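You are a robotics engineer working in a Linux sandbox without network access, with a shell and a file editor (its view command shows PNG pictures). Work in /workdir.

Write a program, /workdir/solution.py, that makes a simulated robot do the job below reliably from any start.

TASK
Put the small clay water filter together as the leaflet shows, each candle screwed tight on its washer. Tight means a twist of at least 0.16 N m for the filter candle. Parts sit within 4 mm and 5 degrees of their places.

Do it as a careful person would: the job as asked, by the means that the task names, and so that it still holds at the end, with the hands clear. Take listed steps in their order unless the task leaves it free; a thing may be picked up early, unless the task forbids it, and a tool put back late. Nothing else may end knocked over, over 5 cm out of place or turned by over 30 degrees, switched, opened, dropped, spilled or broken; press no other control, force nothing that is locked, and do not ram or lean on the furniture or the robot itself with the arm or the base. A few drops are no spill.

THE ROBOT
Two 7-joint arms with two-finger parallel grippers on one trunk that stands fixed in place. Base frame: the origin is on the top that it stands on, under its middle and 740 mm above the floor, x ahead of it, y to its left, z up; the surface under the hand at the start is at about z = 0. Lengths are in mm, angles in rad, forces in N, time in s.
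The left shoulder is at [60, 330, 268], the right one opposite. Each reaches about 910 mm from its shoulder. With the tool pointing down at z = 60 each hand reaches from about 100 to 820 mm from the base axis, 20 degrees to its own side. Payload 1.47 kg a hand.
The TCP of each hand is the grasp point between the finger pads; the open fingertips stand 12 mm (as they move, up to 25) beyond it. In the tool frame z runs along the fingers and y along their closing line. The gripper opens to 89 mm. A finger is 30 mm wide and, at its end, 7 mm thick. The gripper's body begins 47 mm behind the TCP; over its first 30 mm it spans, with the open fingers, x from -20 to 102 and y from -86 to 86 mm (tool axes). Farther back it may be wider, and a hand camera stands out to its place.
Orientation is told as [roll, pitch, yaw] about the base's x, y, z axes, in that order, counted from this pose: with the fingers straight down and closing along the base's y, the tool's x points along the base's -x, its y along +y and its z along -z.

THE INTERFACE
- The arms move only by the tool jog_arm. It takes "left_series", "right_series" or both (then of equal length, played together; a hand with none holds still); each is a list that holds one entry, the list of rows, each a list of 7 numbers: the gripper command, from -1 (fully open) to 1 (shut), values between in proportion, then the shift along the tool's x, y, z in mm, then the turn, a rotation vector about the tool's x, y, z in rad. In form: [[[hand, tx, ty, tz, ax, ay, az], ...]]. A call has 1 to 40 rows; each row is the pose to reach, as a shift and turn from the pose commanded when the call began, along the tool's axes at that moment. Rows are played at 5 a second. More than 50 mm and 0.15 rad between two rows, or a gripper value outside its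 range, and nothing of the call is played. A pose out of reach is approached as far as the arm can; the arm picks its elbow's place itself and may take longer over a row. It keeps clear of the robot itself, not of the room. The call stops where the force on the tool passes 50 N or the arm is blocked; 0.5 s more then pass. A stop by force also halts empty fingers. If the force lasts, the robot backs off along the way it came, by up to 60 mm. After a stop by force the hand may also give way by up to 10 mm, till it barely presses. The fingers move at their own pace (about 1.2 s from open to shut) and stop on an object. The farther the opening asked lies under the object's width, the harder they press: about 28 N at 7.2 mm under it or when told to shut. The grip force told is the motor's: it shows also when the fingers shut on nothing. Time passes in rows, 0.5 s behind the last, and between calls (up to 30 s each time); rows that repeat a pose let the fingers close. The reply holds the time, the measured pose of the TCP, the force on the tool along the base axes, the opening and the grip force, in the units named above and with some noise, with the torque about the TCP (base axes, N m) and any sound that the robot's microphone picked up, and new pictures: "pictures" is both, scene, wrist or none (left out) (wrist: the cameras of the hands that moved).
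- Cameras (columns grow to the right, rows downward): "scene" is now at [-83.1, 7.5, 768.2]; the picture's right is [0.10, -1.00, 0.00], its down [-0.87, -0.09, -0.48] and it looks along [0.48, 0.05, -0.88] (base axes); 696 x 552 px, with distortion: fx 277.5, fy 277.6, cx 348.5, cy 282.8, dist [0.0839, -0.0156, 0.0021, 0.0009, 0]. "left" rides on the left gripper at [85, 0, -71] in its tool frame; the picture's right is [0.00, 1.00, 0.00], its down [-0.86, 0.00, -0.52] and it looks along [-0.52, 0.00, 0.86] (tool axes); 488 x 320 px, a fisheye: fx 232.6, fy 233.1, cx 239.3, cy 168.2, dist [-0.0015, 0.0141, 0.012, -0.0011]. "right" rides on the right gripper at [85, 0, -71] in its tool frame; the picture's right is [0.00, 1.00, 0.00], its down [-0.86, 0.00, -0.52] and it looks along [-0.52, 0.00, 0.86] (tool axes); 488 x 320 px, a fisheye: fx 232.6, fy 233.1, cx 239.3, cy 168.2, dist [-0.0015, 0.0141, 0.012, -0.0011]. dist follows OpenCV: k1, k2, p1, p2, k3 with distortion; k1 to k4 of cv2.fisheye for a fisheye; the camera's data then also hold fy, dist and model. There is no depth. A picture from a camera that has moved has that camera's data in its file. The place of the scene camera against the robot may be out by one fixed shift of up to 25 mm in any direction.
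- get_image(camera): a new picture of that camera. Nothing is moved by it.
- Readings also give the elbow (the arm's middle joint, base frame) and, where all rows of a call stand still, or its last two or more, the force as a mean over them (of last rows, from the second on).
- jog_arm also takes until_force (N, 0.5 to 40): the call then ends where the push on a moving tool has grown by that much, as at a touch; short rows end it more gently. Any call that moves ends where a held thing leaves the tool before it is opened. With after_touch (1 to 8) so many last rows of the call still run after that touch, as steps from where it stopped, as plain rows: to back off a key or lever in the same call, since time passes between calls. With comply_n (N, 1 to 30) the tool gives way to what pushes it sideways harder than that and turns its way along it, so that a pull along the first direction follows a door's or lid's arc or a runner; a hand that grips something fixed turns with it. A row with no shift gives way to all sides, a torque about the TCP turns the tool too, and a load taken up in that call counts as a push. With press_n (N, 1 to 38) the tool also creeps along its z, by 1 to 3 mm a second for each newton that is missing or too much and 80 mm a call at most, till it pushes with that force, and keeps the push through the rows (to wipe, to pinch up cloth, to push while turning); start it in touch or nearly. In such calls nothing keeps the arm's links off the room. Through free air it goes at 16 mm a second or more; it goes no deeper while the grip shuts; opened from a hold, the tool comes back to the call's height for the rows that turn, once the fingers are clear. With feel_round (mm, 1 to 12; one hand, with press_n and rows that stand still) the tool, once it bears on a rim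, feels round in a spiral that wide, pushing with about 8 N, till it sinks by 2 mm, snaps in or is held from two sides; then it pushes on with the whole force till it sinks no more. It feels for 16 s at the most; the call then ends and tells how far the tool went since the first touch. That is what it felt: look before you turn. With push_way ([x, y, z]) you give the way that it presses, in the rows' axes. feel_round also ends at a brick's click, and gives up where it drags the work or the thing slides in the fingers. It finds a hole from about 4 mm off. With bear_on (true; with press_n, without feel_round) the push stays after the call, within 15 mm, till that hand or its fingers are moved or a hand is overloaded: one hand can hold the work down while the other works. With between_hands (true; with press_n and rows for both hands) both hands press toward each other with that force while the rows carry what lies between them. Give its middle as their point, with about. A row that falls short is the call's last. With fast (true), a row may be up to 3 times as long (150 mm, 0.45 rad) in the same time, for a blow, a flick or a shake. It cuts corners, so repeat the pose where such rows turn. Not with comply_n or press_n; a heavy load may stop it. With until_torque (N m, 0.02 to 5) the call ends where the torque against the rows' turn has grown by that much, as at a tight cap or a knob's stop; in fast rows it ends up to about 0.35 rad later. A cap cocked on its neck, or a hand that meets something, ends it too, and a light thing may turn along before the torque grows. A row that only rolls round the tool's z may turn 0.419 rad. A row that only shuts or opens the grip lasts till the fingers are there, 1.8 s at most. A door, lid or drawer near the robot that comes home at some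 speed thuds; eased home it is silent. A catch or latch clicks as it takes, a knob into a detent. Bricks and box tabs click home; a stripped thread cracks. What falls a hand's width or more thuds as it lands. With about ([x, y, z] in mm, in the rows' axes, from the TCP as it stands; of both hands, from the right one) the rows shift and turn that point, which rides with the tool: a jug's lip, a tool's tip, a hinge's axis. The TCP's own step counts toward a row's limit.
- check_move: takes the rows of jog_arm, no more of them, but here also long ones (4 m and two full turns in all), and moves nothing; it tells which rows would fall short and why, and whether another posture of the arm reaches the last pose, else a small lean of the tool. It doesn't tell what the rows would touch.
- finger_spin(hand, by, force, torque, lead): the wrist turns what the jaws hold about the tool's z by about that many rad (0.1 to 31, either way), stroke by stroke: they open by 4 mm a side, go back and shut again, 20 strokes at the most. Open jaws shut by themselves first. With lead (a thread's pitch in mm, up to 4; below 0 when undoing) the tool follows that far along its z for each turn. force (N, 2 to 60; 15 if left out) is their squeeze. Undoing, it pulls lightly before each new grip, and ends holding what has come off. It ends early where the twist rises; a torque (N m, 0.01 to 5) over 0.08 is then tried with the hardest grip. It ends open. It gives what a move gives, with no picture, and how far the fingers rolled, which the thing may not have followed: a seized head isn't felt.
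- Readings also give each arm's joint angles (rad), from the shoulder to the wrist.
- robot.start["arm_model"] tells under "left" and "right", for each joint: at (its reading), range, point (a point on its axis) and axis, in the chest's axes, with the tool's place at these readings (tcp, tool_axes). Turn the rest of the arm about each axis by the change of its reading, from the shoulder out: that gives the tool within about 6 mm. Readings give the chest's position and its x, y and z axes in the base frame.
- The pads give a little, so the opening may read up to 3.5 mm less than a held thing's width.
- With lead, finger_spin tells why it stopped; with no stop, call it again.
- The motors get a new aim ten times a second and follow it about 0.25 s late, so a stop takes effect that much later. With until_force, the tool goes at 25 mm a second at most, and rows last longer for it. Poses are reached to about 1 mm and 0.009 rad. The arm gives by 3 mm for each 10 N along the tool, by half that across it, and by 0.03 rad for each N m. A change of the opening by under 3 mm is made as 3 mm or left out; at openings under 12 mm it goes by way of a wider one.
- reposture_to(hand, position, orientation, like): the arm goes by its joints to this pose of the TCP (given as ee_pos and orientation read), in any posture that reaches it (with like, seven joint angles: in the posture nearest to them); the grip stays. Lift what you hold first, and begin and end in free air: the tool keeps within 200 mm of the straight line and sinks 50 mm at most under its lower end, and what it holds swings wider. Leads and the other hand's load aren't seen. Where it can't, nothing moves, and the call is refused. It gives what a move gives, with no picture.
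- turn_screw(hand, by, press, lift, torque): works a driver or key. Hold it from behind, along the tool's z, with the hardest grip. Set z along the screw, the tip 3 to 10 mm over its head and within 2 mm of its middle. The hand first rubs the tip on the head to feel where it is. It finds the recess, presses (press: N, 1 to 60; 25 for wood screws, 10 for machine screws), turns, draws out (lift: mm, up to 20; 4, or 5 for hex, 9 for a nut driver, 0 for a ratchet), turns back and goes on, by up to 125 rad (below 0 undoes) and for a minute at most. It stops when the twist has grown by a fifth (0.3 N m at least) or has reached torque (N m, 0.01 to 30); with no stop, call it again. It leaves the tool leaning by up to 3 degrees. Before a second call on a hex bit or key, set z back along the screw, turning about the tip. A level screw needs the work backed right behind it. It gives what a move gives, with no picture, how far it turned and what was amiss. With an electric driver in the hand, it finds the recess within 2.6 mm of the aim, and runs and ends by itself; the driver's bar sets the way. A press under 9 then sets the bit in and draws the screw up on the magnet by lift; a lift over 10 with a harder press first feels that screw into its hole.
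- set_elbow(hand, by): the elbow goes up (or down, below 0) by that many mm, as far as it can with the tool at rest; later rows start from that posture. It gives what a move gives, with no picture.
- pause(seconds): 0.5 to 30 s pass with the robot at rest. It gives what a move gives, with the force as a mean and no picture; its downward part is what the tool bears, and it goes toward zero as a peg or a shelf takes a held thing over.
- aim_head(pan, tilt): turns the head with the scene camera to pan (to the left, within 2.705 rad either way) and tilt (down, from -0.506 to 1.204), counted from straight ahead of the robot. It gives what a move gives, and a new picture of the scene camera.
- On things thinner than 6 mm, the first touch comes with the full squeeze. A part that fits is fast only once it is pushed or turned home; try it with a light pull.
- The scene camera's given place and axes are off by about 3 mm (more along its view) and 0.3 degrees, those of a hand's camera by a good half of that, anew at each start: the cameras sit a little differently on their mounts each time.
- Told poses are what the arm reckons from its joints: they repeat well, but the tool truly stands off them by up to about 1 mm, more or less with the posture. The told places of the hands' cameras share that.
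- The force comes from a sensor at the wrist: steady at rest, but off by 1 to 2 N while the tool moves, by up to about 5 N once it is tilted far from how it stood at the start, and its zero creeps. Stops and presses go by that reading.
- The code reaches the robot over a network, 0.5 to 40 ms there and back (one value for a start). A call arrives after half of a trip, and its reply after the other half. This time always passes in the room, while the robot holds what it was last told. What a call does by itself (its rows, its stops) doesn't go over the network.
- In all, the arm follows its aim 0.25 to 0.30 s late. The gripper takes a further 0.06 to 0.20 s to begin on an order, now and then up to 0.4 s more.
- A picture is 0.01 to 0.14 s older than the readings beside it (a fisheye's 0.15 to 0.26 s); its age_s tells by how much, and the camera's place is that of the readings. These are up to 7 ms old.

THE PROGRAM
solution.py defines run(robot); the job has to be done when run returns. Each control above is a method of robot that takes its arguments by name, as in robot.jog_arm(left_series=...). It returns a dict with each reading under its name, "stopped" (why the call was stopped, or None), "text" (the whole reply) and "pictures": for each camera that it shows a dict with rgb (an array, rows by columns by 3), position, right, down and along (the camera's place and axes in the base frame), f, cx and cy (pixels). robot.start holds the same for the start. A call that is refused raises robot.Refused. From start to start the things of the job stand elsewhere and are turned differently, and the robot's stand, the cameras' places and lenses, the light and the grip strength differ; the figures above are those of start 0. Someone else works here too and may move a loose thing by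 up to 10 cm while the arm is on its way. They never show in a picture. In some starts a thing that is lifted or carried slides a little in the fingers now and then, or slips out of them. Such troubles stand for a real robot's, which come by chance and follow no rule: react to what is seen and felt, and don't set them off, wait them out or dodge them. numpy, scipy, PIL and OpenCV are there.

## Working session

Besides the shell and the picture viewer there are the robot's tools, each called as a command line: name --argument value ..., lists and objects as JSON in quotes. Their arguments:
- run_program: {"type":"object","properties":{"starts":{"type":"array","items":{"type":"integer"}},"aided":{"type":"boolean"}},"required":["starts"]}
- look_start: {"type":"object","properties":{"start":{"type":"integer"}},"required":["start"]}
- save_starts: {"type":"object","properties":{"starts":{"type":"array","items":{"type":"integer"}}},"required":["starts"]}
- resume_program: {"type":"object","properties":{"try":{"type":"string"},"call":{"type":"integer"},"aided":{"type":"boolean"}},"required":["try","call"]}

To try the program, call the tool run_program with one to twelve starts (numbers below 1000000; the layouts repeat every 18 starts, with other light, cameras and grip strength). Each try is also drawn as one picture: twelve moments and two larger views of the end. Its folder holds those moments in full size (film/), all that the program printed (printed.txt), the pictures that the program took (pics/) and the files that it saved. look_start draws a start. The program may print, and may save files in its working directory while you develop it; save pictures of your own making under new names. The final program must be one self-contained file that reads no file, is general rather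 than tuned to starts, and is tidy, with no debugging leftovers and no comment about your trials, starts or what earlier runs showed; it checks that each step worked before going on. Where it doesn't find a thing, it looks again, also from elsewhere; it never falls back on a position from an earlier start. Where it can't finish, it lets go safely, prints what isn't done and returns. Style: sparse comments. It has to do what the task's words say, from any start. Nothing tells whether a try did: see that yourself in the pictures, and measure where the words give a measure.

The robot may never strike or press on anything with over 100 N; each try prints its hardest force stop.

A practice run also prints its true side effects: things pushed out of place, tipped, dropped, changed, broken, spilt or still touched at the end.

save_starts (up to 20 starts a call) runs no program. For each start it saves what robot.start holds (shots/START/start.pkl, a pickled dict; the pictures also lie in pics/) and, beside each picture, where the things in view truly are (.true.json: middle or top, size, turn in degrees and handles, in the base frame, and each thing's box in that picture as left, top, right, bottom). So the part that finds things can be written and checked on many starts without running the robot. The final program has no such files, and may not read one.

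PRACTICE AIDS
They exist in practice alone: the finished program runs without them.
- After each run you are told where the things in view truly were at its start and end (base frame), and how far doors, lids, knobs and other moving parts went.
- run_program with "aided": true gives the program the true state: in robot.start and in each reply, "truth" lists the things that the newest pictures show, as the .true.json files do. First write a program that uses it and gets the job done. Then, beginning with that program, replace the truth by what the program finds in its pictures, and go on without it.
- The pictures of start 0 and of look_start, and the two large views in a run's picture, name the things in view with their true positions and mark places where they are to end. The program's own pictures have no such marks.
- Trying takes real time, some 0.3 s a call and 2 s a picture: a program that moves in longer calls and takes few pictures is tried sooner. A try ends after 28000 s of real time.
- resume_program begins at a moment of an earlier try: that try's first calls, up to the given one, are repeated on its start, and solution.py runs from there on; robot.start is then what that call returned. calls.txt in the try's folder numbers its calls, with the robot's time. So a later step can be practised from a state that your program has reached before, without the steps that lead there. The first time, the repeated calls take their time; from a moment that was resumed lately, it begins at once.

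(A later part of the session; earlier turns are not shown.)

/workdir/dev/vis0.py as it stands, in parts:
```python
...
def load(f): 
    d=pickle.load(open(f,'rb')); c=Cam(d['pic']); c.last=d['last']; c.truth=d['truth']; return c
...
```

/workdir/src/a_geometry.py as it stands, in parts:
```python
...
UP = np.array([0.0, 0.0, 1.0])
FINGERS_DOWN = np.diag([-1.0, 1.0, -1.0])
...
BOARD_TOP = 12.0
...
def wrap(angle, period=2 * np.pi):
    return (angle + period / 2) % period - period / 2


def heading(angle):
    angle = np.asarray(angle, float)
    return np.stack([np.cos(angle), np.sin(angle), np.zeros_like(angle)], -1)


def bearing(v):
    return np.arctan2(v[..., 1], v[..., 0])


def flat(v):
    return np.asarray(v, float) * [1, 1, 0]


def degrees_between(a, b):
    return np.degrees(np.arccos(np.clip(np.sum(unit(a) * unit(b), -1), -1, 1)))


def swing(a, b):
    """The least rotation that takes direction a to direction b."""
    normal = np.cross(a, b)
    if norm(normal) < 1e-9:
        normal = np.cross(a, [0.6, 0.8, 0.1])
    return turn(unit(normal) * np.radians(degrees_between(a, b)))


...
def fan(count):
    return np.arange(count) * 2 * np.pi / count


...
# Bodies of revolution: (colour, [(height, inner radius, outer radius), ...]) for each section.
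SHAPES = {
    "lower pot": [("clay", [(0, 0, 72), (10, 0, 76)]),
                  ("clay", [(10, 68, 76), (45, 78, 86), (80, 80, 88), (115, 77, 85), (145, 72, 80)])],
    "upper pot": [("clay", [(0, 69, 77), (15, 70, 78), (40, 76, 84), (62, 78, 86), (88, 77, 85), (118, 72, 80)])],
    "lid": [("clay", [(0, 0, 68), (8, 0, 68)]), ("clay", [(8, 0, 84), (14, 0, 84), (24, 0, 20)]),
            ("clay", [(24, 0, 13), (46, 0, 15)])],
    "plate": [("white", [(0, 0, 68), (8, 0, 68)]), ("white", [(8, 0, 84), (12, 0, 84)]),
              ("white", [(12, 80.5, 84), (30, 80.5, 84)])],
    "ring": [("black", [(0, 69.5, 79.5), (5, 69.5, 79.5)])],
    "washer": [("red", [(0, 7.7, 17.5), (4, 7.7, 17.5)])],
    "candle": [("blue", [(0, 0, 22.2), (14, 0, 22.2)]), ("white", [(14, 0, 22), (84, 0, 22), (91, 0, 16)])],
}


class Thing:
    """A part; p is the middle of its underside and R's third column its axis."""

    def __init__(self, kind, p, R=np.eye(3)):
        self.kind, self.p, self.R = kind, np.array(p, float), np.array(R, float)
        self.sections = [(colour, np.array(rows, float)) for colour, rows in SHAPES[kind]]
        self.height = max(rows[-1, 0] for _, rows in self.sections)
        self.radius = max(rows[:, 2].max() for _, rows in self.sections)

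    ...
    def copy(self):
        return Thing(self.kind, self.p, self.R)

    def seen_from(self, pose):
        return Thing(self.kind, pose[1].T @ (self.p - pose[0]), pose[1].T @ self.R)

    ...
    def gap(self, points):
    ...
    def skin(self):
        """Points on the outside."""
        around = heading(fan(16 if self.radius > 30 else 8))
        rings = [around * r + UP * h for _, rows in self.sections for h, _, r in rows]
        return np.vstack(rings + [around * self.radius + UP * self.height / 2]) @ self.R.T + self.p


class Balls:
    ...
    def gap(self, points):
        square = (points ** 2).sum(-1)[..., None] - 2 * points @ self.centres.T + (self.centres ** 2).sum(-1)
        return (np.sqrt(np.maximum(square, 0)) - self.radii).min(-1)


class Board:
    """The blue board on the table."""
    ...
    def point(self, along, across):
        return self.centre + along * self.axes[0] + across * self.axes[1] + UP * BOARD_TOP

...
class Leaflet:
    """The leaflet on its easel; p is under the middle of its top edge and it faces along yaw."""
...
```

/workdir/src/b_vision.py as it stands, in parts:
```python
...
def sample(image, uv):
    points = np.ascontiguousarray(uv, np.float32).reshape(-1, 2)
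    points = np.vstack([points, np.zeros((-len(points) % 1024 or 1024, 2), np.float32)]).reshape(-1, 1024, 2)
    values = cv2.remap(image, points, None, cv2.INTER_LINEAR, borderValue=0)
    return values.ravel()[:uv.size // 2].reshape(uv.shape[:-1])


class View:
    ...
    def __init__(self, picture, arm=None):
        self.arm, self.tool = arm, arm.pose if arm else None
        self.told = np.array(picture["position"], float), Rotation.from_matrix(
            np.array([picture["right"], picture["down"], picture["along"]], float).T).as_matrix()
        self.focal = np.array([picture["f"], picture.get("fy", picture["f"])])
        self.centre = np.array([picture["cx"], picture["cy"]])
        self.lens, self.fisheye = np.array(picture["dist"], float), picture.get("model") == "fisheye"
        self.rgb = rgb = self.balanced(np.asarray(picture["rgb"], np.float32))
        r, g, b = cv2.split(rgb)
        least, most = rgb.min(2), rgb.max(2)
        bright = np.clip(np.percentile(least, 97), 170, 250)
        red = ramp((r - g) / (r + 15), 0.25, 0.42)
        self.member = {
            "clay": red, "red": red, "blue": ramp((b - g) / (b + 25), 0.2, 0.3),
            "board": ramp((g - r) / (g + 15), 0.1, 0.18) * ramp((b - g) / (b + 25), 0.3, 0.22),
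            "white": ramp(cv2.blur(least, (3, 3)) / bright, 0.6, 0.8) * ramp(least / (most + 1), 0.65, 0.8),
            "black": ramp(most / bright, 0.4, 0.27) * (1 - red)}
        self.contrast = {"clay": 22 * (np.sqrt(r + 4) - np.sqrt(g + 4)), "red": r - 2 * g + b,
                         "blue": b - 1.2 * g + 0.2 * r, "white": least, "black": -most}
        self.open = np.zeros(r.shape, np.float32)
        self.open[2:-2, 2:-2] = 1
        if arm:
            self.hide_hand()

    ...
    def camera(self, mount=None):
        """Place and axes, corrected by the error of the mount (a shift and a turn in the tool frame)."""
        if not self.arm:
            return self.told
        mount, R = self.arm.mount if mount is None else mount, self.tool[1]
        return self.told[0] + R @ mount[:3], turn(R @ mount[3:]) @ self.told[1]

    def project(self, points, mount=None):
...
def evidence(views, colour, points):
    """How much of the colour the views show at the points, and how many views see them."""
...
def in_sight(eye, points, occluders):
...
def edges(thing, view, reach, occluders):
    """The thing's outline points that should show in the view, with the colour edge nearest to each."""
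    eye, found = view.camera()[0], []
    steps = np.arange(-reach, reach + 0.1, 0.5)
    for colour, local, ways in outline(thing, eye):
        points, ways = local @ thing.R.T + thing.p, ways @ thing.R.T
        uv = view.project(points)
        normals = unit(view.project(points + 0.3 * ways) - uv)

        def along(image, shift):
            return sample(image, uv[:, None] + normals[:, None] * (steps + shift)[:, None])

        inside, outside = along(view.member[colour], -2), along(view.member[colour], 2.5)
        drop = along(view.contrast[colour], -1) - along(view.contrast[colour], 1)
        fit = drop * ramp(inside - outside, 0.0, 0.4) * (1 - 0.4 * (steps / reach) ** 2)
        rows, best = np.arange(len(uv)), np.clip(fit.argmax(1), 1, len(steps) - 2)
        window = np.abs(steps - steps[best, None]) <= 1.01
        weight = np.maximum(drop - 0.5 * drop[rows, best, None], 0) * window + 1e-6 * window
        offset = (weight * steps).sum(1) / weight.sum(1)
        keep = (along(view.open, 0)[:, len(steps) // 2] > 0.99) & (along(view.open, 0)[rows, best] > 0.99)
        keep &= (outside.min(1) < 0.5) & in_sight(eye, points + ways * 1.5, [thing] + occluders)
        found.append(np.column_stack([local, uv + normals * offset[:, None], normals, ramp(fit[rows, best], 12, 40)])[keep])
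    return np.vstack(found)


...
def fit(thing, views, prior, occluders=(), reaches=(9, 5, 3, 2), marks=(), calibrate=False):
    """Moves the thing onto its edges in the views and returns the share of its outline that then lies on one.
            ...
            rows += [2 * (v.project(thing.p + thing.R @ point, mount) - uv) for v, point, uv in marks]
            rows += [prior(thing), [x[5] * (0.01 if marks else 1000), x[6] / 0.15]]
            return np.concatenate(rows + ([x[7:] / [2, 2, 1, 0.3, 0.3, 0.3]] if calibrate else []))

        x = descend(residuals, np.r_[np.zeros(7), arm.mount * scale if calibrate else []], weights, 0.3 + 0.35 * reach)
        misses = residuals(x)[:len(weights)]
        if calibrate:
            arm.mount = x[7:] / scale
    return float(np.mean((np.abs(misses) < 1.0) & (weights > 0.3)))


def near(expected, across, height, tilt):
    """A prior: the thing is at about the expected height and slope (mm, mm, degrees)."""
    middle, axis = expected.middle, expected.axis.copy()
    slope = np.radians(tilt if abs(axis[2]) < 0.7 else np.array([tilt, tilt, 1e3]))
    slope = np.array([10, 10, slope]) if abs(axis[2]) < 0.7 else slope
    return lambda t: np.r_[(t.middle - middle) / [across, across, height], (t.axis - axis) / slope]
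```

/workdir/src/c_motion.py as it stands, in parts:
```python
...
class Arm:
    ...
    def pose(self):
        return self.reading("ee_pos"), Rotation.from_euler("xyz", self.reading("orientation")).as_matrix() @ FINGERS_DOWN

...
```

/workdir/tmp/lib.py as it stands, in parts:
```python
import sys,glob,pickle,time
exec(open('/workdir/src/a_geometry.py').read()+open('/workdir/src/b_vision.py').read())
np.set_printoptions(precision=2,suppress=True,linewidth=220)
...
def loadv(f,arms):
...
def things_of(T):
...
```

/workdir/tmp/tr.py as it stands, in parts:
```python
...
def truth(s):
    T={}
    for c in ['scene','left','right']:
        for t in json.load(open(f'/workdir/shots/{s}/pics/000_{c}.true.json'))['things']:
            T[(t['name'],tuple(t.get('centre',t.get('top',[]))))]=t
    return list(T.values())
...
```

View /workdir/tmp/v.png

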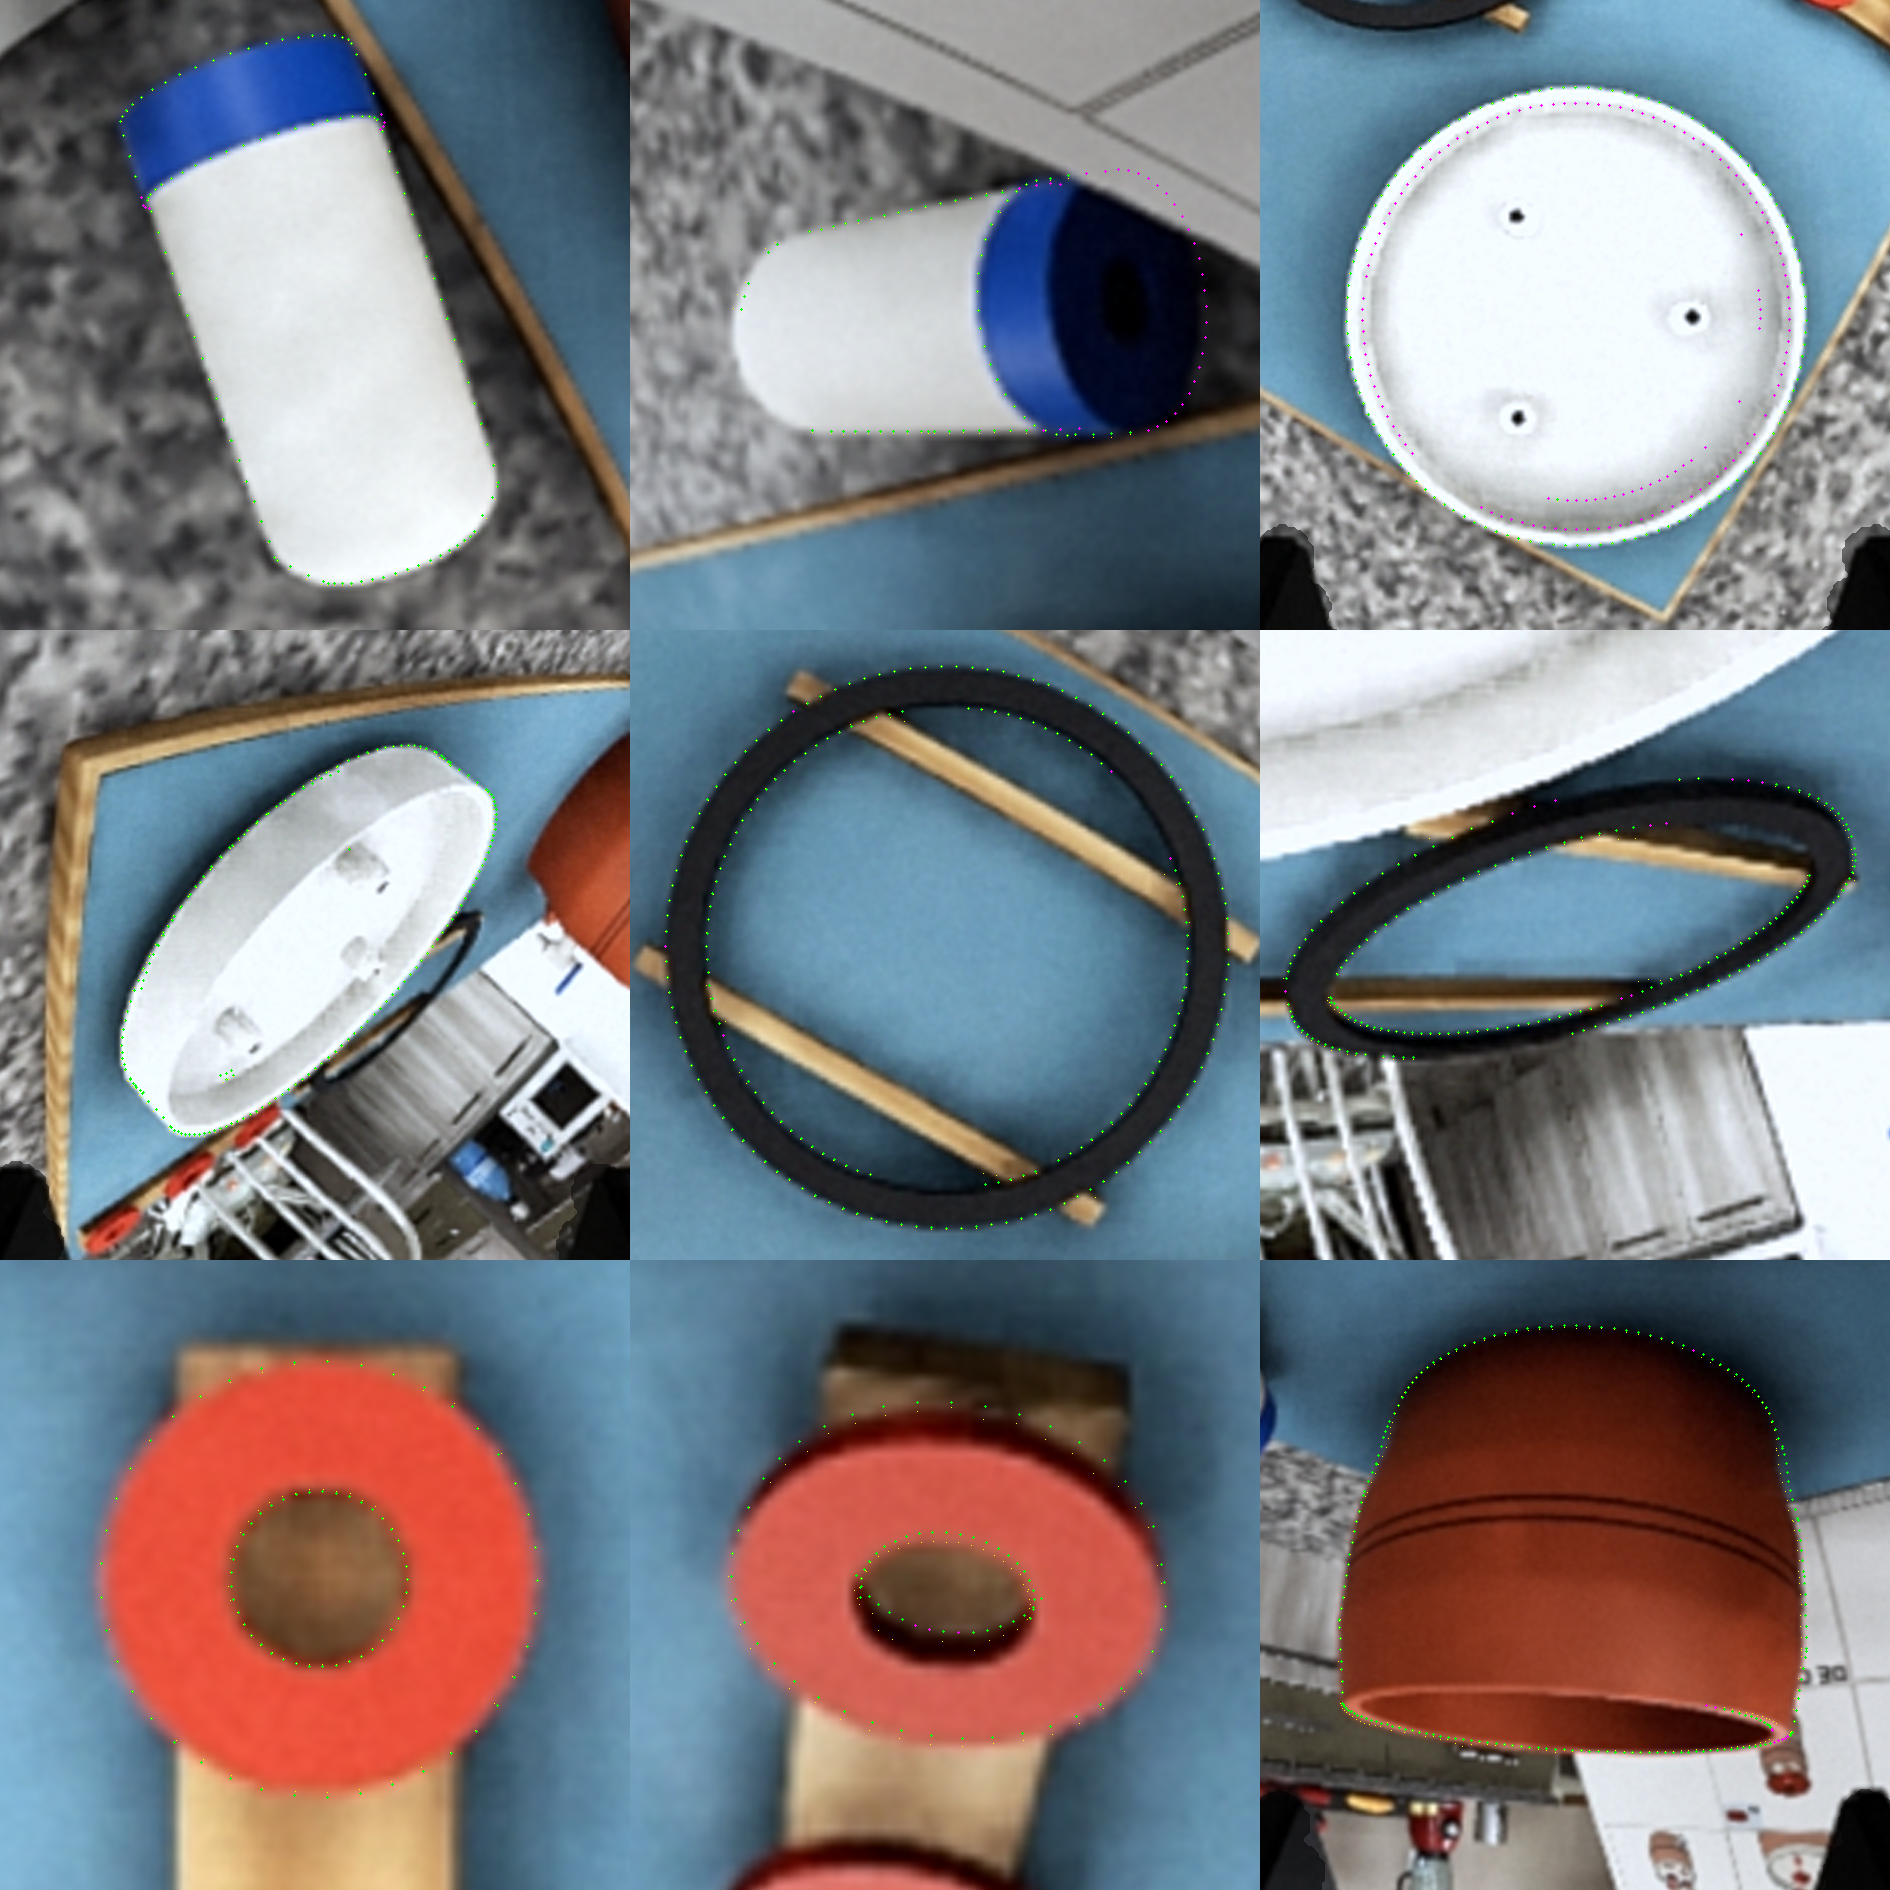

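```bash
cd /workdir; python3 - <<'E'
s=open('src/a_geometry.py').read()
a=s.index('SHAPES = {'); b=s.index('class Thing')
s=s[:a]+'''SHAPES = {
    "lower pot": [("clay", [(0, 60, 70), (18, 66, 77), (50, 76, 87.5), (112, 75, 87.5), (130, 69, 81.5), (144, 67.5, 80)])],
    "upper pot": [("clay", [(0, 72.5, 77.5), (13, 72.5, 78.5), (42, 77, 85), (88, 78, 86), (117, 73.7, 81.2)])],
    "lid": [("clay", [(0, 0, 70), (9, 0, 70)]), ("clay", [(9, 0, 84), (12.3, 0, 84), (24, 0, 20)]),
            ("clay", [(24, 0, 13), (46, 0, 14.5)])],
    "plate": [("white", [(0, 0, 64), (12, 0, 64)]), ("white", [(8, 0, 80), (12, 0, 80)]),
              ("white", [(8, 80.2, 83.8), (30, 80.2, 83.8)])],
    "ring": [("black", [(0, 68.3, 79.3), (4.5, 68.3, 79.3)])],
    "washer": [("red", [(0, 7.4, 18), (4, 7.4, 18)])],
    "candle": [("blue", [(0, 0, 22.5), (15, 0, 22.5)]), ("white", [(15, 0, 22), (84, 0, 22), (90.5, 0, 16)])],
}


'''+s[b:]
s=s.replace('''    def seen_from(self''','''    def part(self, colour):
        part = self.copy()
        part.sections = [section for section in self.sections if section[0] == colour]
        return part

    def seen_from(self''')
open('src/a_geometry.py','w').write(s)
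s=open('src/b_vision.py').read()
s=s.replace('''        self.contrast = {"clay": 22 * (np.sqrt(r + 4) - np.sqrt(g + 4)), "red": r - 2 * g + b,
                         "blue": b - 1.2 * g + 0.2 * r, "white": least, "black": -most}
''','''        r, g, b = cv2.split(22 * np.sqrt(rgb + 4))
        self.contrast = {"clay": r - g, "red": r - 2 * g + b, "blue": b - 1.2 * g + 0.2 * r, "white": least, "black": -most}
''')
s=s.replace('''        keep &= (outside.min(1) < 0.5) & in_sight(eye, points + ways * 1.5, [thing] + occluders)
''','''        beside = points + ways * 1.5
        keep &= (outside.min(1) < 0.5) & in_sight(eye, beside, [thing] + occluders)
        keep &= in_sight(2 * beside - eye, beside, [thing.part(colour)])
''')
s=s.replace("(np.abs(misses) < 1.0)","(np.abs(misses) < 1.3)")
s=s[:s.index('def near(')]+'''def near(expected, across, height, tilt):
    """A prior: the thing has about the expected place, height and slope (mm, mm, degrees)."""
    middle, axis = expected.middle, expected.axis.copy()
    slope = np.radians([tilt, tilt, 500] if abs(axis[2]) > 0.7 else [500, 500, tilt])
    return lambda thing: np.r_[(thing.middle - middle) / [across, across, height], (thing.axis - axis) / slope]


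def resting(thing):
    """The prior for a thing that was last seen at rest where it is."""
    return near(thing, 30, 3, 4 if thing.kind == "candle" else 1.5)


# Circles that should (or, with a negative weight, should not) show a colour: (colour, height, radius, weight).
PATTERNS = {
    "lower pot": [("clay", 142, 74, 0.7), ("clay", 80, 82, 0.3), ("clay", 142, 105, -0.6)],
    "upper pot": [("clay", 115, 77, 0.7), ("clay", 60, 82, 0.3), ("clay", 115, 105, -0.6)],
    "lid": [("clay", 12, 74, 0.5), ("clay", 20, 35, 0.5), ("clay", 12, 98, -0.6)],
    "plate": [("white", 28, 77, 0.5), ("white", 12, 25, 0.5), ("white", 28, 97, -0.6)],
    "ring": [("black", 4, 74, 1.0), ("black", 4, 58, -0.4), ("black", 4, 90, -0.4)],
    "washer": [("red", 3, 12.7, 1.0), ("red", 3, 26, -0.8), ("red", 3, 1, -0.3)],
    "candle": [("blue", 7, 14, 0.4), ("white", 30, 14, 0.2), ("white", 55, 14, 0.2), ("white", 78, 14, 0.2),
               ("white", 55, 36, -0.2)],
}


def grid(centre, radius, step):
    line = np.arange(-radius, radius + 1, step)
    cells = np.stack([*np.meshgrid(line, line), np.zeros((len(line), len(line)))], -1).reshape(-1, 3)
    return cells[norm(cells, axis=1) <= radius] + flat(centre)


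def guesses(kind, views, centre, radius, levels):
    """Likely poses of such a thing resting at one of the levels, best first."""
    model, pattern = Thing(kind, np.zeros(3)), PATTERNS[kind]
    around = heading(fan(16 if model.radius > 30 else 8))
    anchor = np.array([0 if kind == "candle" else pattern[0][2], 0, pattern[0][1]])
    cells = grid(centre, radius, {"ring": 3, "washer": 3, "candle": 5}.get(kind, 7))
    stances = [(0.0, [np.eye(3)])]
    if kind == "candle":
        stances += [(model.radius, [swing(UP, way) for way in heading(fan(24))]), (model.height, [FINGERS_DOWN])]
    poses = []
    for level, (rise, turns) in itertools.product(levels, stances):
        spots = cells + UP * (level + rise + (turns[0] @ anchor)[2])
        shown = evidence(views, pattern[0][0], spots)[0]
        spots = spots[np.argsort(-shown)[:min(4000, np.sum(shown > 0.45))]]
        for R in turns if len(spots) else []:
            p = spots - R @ anchor
            score = sum(weight * evidence(views, colour, p[:, None] + (around * r + UP * h) @ R.T)[0].mean(1)
                        for colour, h, r, weight in pattern)
            poses += [(score[i], p[i], R) for i in np.argsort(-score)[:60] if score[i] > 0.35]
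    best = []
    for _, p, R in sorted(poses, key=lambda pose: -pose[0]):
        thing = Thing(kind, p, R)
        if all(norm(thing.middle - other.middle) > 0.8 * model.radius for other in best):
            best.append(thing)
    return best


def overlap(a, b):
    return min(a.gap(b.skin()).min(), b.gap(a.skin()).min()) < -8 or norm(a.middle - b.middle) < 0.9 * max(a.radius, b.radius)


def detect(kind, count, views, centre, radius, levels, known):
    """Up to so many things of the kind that fit the views well and are none of the known ones."""
    fitted = []
    others = [t for t in known if isinstance(t, Thing) and (t.kind == kind or t.radius > 30 < Thing(kind, UP).radius)]
    for thing in [t for t in guesses(kind, views, centre, radius, levels)
                  if not any(norm(t.middle - o.middle) < 0.6 * t.radius for o in others)][:count + 3]:
        close = sorted(views, key=lambda v: norm(v.camera()[0] - thing.middle))
        close = [v for v in close if sample(v.open, v.project(thing.skin())).mean() > 0.5][:3]
        if close:
            fitted.append((fit(thing, close, near(thing, 30, 4, 3), known), thing))
    found = []
    for quality, thing in sorted(fitted, key=lambda pair: -pair[0]):
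        if quality > 0.5 and len(found) < count and not any(overlap(thing, o) for o in found + others):
            found.append(thing)
            thing.quality = quality
    return found


def find_board(views):
    line = np.arange(-900, 1100, 4.0)
    cells = np.stack([*np.meshgrid(line, line), np.full((len(line), len(line)), BOARD_TOP)], -1)
    blue = (evidence(views, "board", cells)[0] > 0.55).astype(np.uint8)
    blue = cv2.morphologyEx(blue, cv2.MORPH_OPEN, np.ones((3, 3), np.uint8))
    count, labels, stats, _ = cv2.connectedComponentsWithStats(cv2.dilate(blue, np.ones((9, 9), np.uint8)))
    if count < 2:
        return None
    points = cells[(labels == 1 + stats[1:, cv2.CC_STAT_AREA].argmax()) & (blue > 0)][:, :2]
    centre, size, angle = cv2.minAreaRect(points.astype(np.float32))
    if max(size) < 500:
        return None
    return Board([*centre, 0], np.radians(angle + (0 if size[0] > size[1] else 90)))


def find_leaflet(views, board):
    """The leaflet beside the board, from its bright face and the step in brightness round it."""
    slope = np.array([Leaflet.FRONT, 0, -Leaflet.HEIGHT])

    def on_face(poses, spots):
        across, lower = np.transpose(spots)
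        yaw = poses[:, 2:]
        return (flat(poses)[:, None] + heading(yaw + np.pi / 2) * across[:, None] * Leaflet.HALF_WIDTH
                + heading(yaw) * lower[:, None] * slope[0] + UP * (Leaflet.HEIGHT + lower[:, None] * slope[2]))

    def border(inset):
        k, side = np.linspace(0.1, 0.9, 6), 1 - inset / Leaflet.HALF_WIDTH
        ends = inset / norm(slope), 1 - inset / norm(slope)
        return [(2 * x - 1, end) for x in k for end in ends] + [(s * side, x) for x in k for s in (-1, 1)]

    def step(poses, width):
        total = 0
        for view in views:
            inner, outer = (view.project(on_face(poses, border(d))) for d in (width, -width))
            seen = sample(view.open, inner) * sample(view.open, outer)
            white = view.member["white"]
            total = total + (seen * (sample(white, inner) - sample(white, outer))).sum(1)
        return total

    poses = np.array([[*board.point(u, side * v)[:2], bearing(-side * board.axes[1]) + yaw] for side in (-1, 1)
                      for u in range(-600, 601, 20) for v in range(260, 520, 15) for yaw in (-0.3, -0.15, 0, 0.15, 0.3)])
    face, count = evidence(views, "white", on_face(poses, list(itertools.product((-0.85, 0, 0.85), (0.4, 0.95)))))
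    poses = poses[(face.mean(1) > 0.5) & (count.mean(1) > 1)]
    if not len(poses):
        return None
    for width in (16, 10, 6, 4):
        best = poses[step(poses, width).argmax()]
        poses = best + np.array(list(itertools.product(range(-3, 4), repeat=3))) * [1, 1, 1 / 200] * width / 3
    return Leaflet(best, best[2]) if step(best[None], 6)[0] > 8 else None
'''
open('src/b_vision.py','w').write(s)
E
cat > tmp/det.py <<'E'
exec(open('/workdir/tmp/lib.py').read())
for D in (sys.argv[1:] or sorted(glob.glob('runs/01[345]_start*'))):
    try: T=pickle.load(open(D+'/truth.pkl','rb'))
    except: continue
    TH=things_of(T); arms={}; t0=time.time()
    sc=loadv(D+'/001_scene1.pkl',arms); vs=[loadv(f,arms) for f in sorted(glob.glob(D+'/*survey.pkl'))]
    tb=[t for t in T if 'board' in t['name']][0]; tl=[t for t in T if 'leaflet' in t['name']][0]
    out=D[-7:]
    for b in (find_board([sc]),find_board(vs)): out+=f" B{(b.centre[:2]-tb['centre'][:2]).round()} {np.degrees(wrap(bearing(b.axes[0])-np.radians(tb['yaw']),np.pi)):.1f}"
    t1=time.time(); L=find_leaflet(vs,b); y=np.radians(tl['yaw']-90); t2=time.time()
    out+=f" L{(L.axes@(L.p-flat(tl['centre'])+57*heading(y))).round()} {np.degrees(wrap(L.yaw-y)):.1f}" if L else ' noL'
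    known=[L] if L else []
    for k,n,lv in (('lower pot',1,[12]),('upper pot',1,[12]),('lid',1,[12]),('plate',1,[12]),('ring',1,[19]),('washer',3,[19]),('candle',3,[0,12])):
        f=detect(k,n,vs,b.centre,680,lv,known); known+=f; out+=f' |{k[:3]}'+('' if len(f)==n else ' MISSING')
        for t in f:
            o=min([x for x in TH if x.kind==k],key=lambda x:norm(x.middle-t.middle))
            out+=f' {t.quality:.2f}/{norm(flat(t.middle-o.middle)):.0f},{(t.middle-o.middle)[2]:.0f},{degrees_between(t.axis,o.axis):.0f}'
    print(out,f't {t1-t0:.1f} {t2-t1:.1f} {time.time()-t2:.1f}')
E
python3 tmp/det.py
```

```text
start14 B[ 1. 18.] 0.0 B[1. 2.] 0.0 L[1. 1.] 0.4 |low 0.97/1,-5,1 |upp 0.80/2,-2,2 |lid 0.80/2,-1,1 |pla 0.91/3,9,6 |rin 0.84/2,0,1 |was 1.00/3,-1,1 1.00/3,-2,1 0.97/3,2,0 |can 0.92/13,-10,1 0.78/1,-1,1 0.76/8,-9,2 t 1.0 0.3 5.1
_start5 B[15.  5.] 0.5 B[1. 2.] 0.0 L[-3.  2.] -0.1 |low 0.98/2,-1,1 |upp 0.95/1,4,1 |lid 1.00/2,1,1 |pla 0.86/1,8,3 |rin 0.86/1,-3,2 |was MISSING 0.93/0,-0,2 0.92/1,-2,1 |can 0.91/2,2,2 0.90/1,6,178 0.86/2,5,3 t 1.0 0.3 5.4
start26 B[ 15. -50.] 0.0 B[-1.  2.] 0.0 L[-1.  3.] 0.0 |low 0.99/0,-5,1 |upp 0.96/1,-3,1 |lid 1.00/1,-6,0 |pla 0.89/2,4,1 |rin 0.94/1,1,1 |was MISSING 1.00/2,3,2 1.00/2,3,1 |can 0.96/2,-3,2 0.93/1,-2,3 0.92/1,-3,1 t 0.8 0.2 5.2
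start18 B[-10.   9.] 0.0 B[7. 5.] -0.4 L[2. 6.] -1.1 |low 0.92/4,-7,1 |upp 0.75/4,-2,1 |lid 1.00/5,-6,1 |pla 0.83/1,7,6 |rin 0.80/2,-2,2 |was MISSING 0.88/1,-2,1 0.88/1,-2,1 |can MISSING 0.89/5,-3,1 0.61/10,-6,10 t 0.8 0.3 4.7
start20 B[19. 12.] 0.6 B[0. 2.] 0.4 L[-5.  1.] 0.4 |low 0.99/1,1,0 |upp 0.97/2,2,1 |lid 1.00/2,-2,0 |pla 0.82/3,9,6 |rin 0.92/3,2,1 |was 1.00/4,4,1 1.00/5,4,1 0.98/4,5,1 |can 0.93/1,3,178 0.74/2,2,2 0.63/80,8,11 t 0.9 0.3 6.0
start21 B[-7.  4.] 0.0 B[7. 2.] 0.0 L[2. 6.] -0.5 |low 0.99/4,-5,0 |upp 0.96/5,-4,1 |lid 1.00/5,-8,1 |pla 0.86/3,5,4 |rin 0.80/4,-7,1 |was MISSING 0.88/3,-5,1 0.85/4,-6,1 |can 0.92/5,-6,2 0.89/7,-4,1 0.88/5,-6,3 t 0.8 0.3 5.2
start24 B[-11. -12.] 0.0 B[2. 5.] 0.2 L[-7.  4.] 0.2 |low 0.80/4,-1,1 |upp 0.95/5,-0,10 |lid 1.00/4,2,1 |pla 0.78/5,8,2 |rin 0.70/7,-2,3 |was MISSING 0.88/5,3,1 0.81/6,4,0 |can 0.89/5,1,5 0.86/4,2,3 0.56/9,-16,1 t 1.0 0.6 5.4
start28 B[ 13. -18.] 0.0 B[1. 2.] 0.0 L[-3.  3.] -0.6 |low 1.00/0,-4,0 |upp 0.91/2,0,0 |lid 0.89/1,-0,1 |pla 0.87/3,15,8 |rin 0.91/1,5,4 |was MISSING 1.00/3,10,1 0.83/4,-2,1 |can 0.84/3,3,0 0.81/2,3,2 0.76/5,3,2 t 0.9 0.3 5.5
start29 B[-7. -4.] 0.0 B[0. 1.] 0.0 L[-2.  4.] -0.5 |low 0.83/1,-3,0 |upp 0.95/1,3,0 |lid 1.00/1,-2,1 |pla 0.91/3,10,3 |rin 0.75/4,-3,1 |was MISSING 0.81/4,-1,1 0.81/4,-2,1 |can 0.98/2,5,1 0.93/3,-0,1 0.86/1,2,2 t 1.2 0.4 6.2
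start31 B[ 1. 12.] 0.0 B[1. 2.] 0.0 L[2. 3.] -0.5 |low 1.00/2,-6,1 |upp 0.93/3,-2,1 |lid 1.00/4,-10,1 |pla 0.91/3,9,7 |rin 0.83/2,1,1 |was MISSING 1.00/3,-1,1 0.98/1,4,1 |can 0.88/4,-5,1 0.85/3,0,4 0.83/4,0,4 t 0.9 0.3 5.7
start35 B[ 33. -20.] 0.0 B[ 1. -4.] 0.0 L[-1.  3.] -1.2 |low 0.79/3,0,2 |upp 0.96/1,1,1 |lid 0.95/2,-3,1 |pla 0.76/1,5,5 |rin 0.71/2,-4,3 |was 0.87/2,-3,1 0.82/1,7,0 0.80/2,8,2 |can 0.93/2,1,0 0.91/3,1,2 0.77/1,-1,1 t 1.1 0.3 5.5
```

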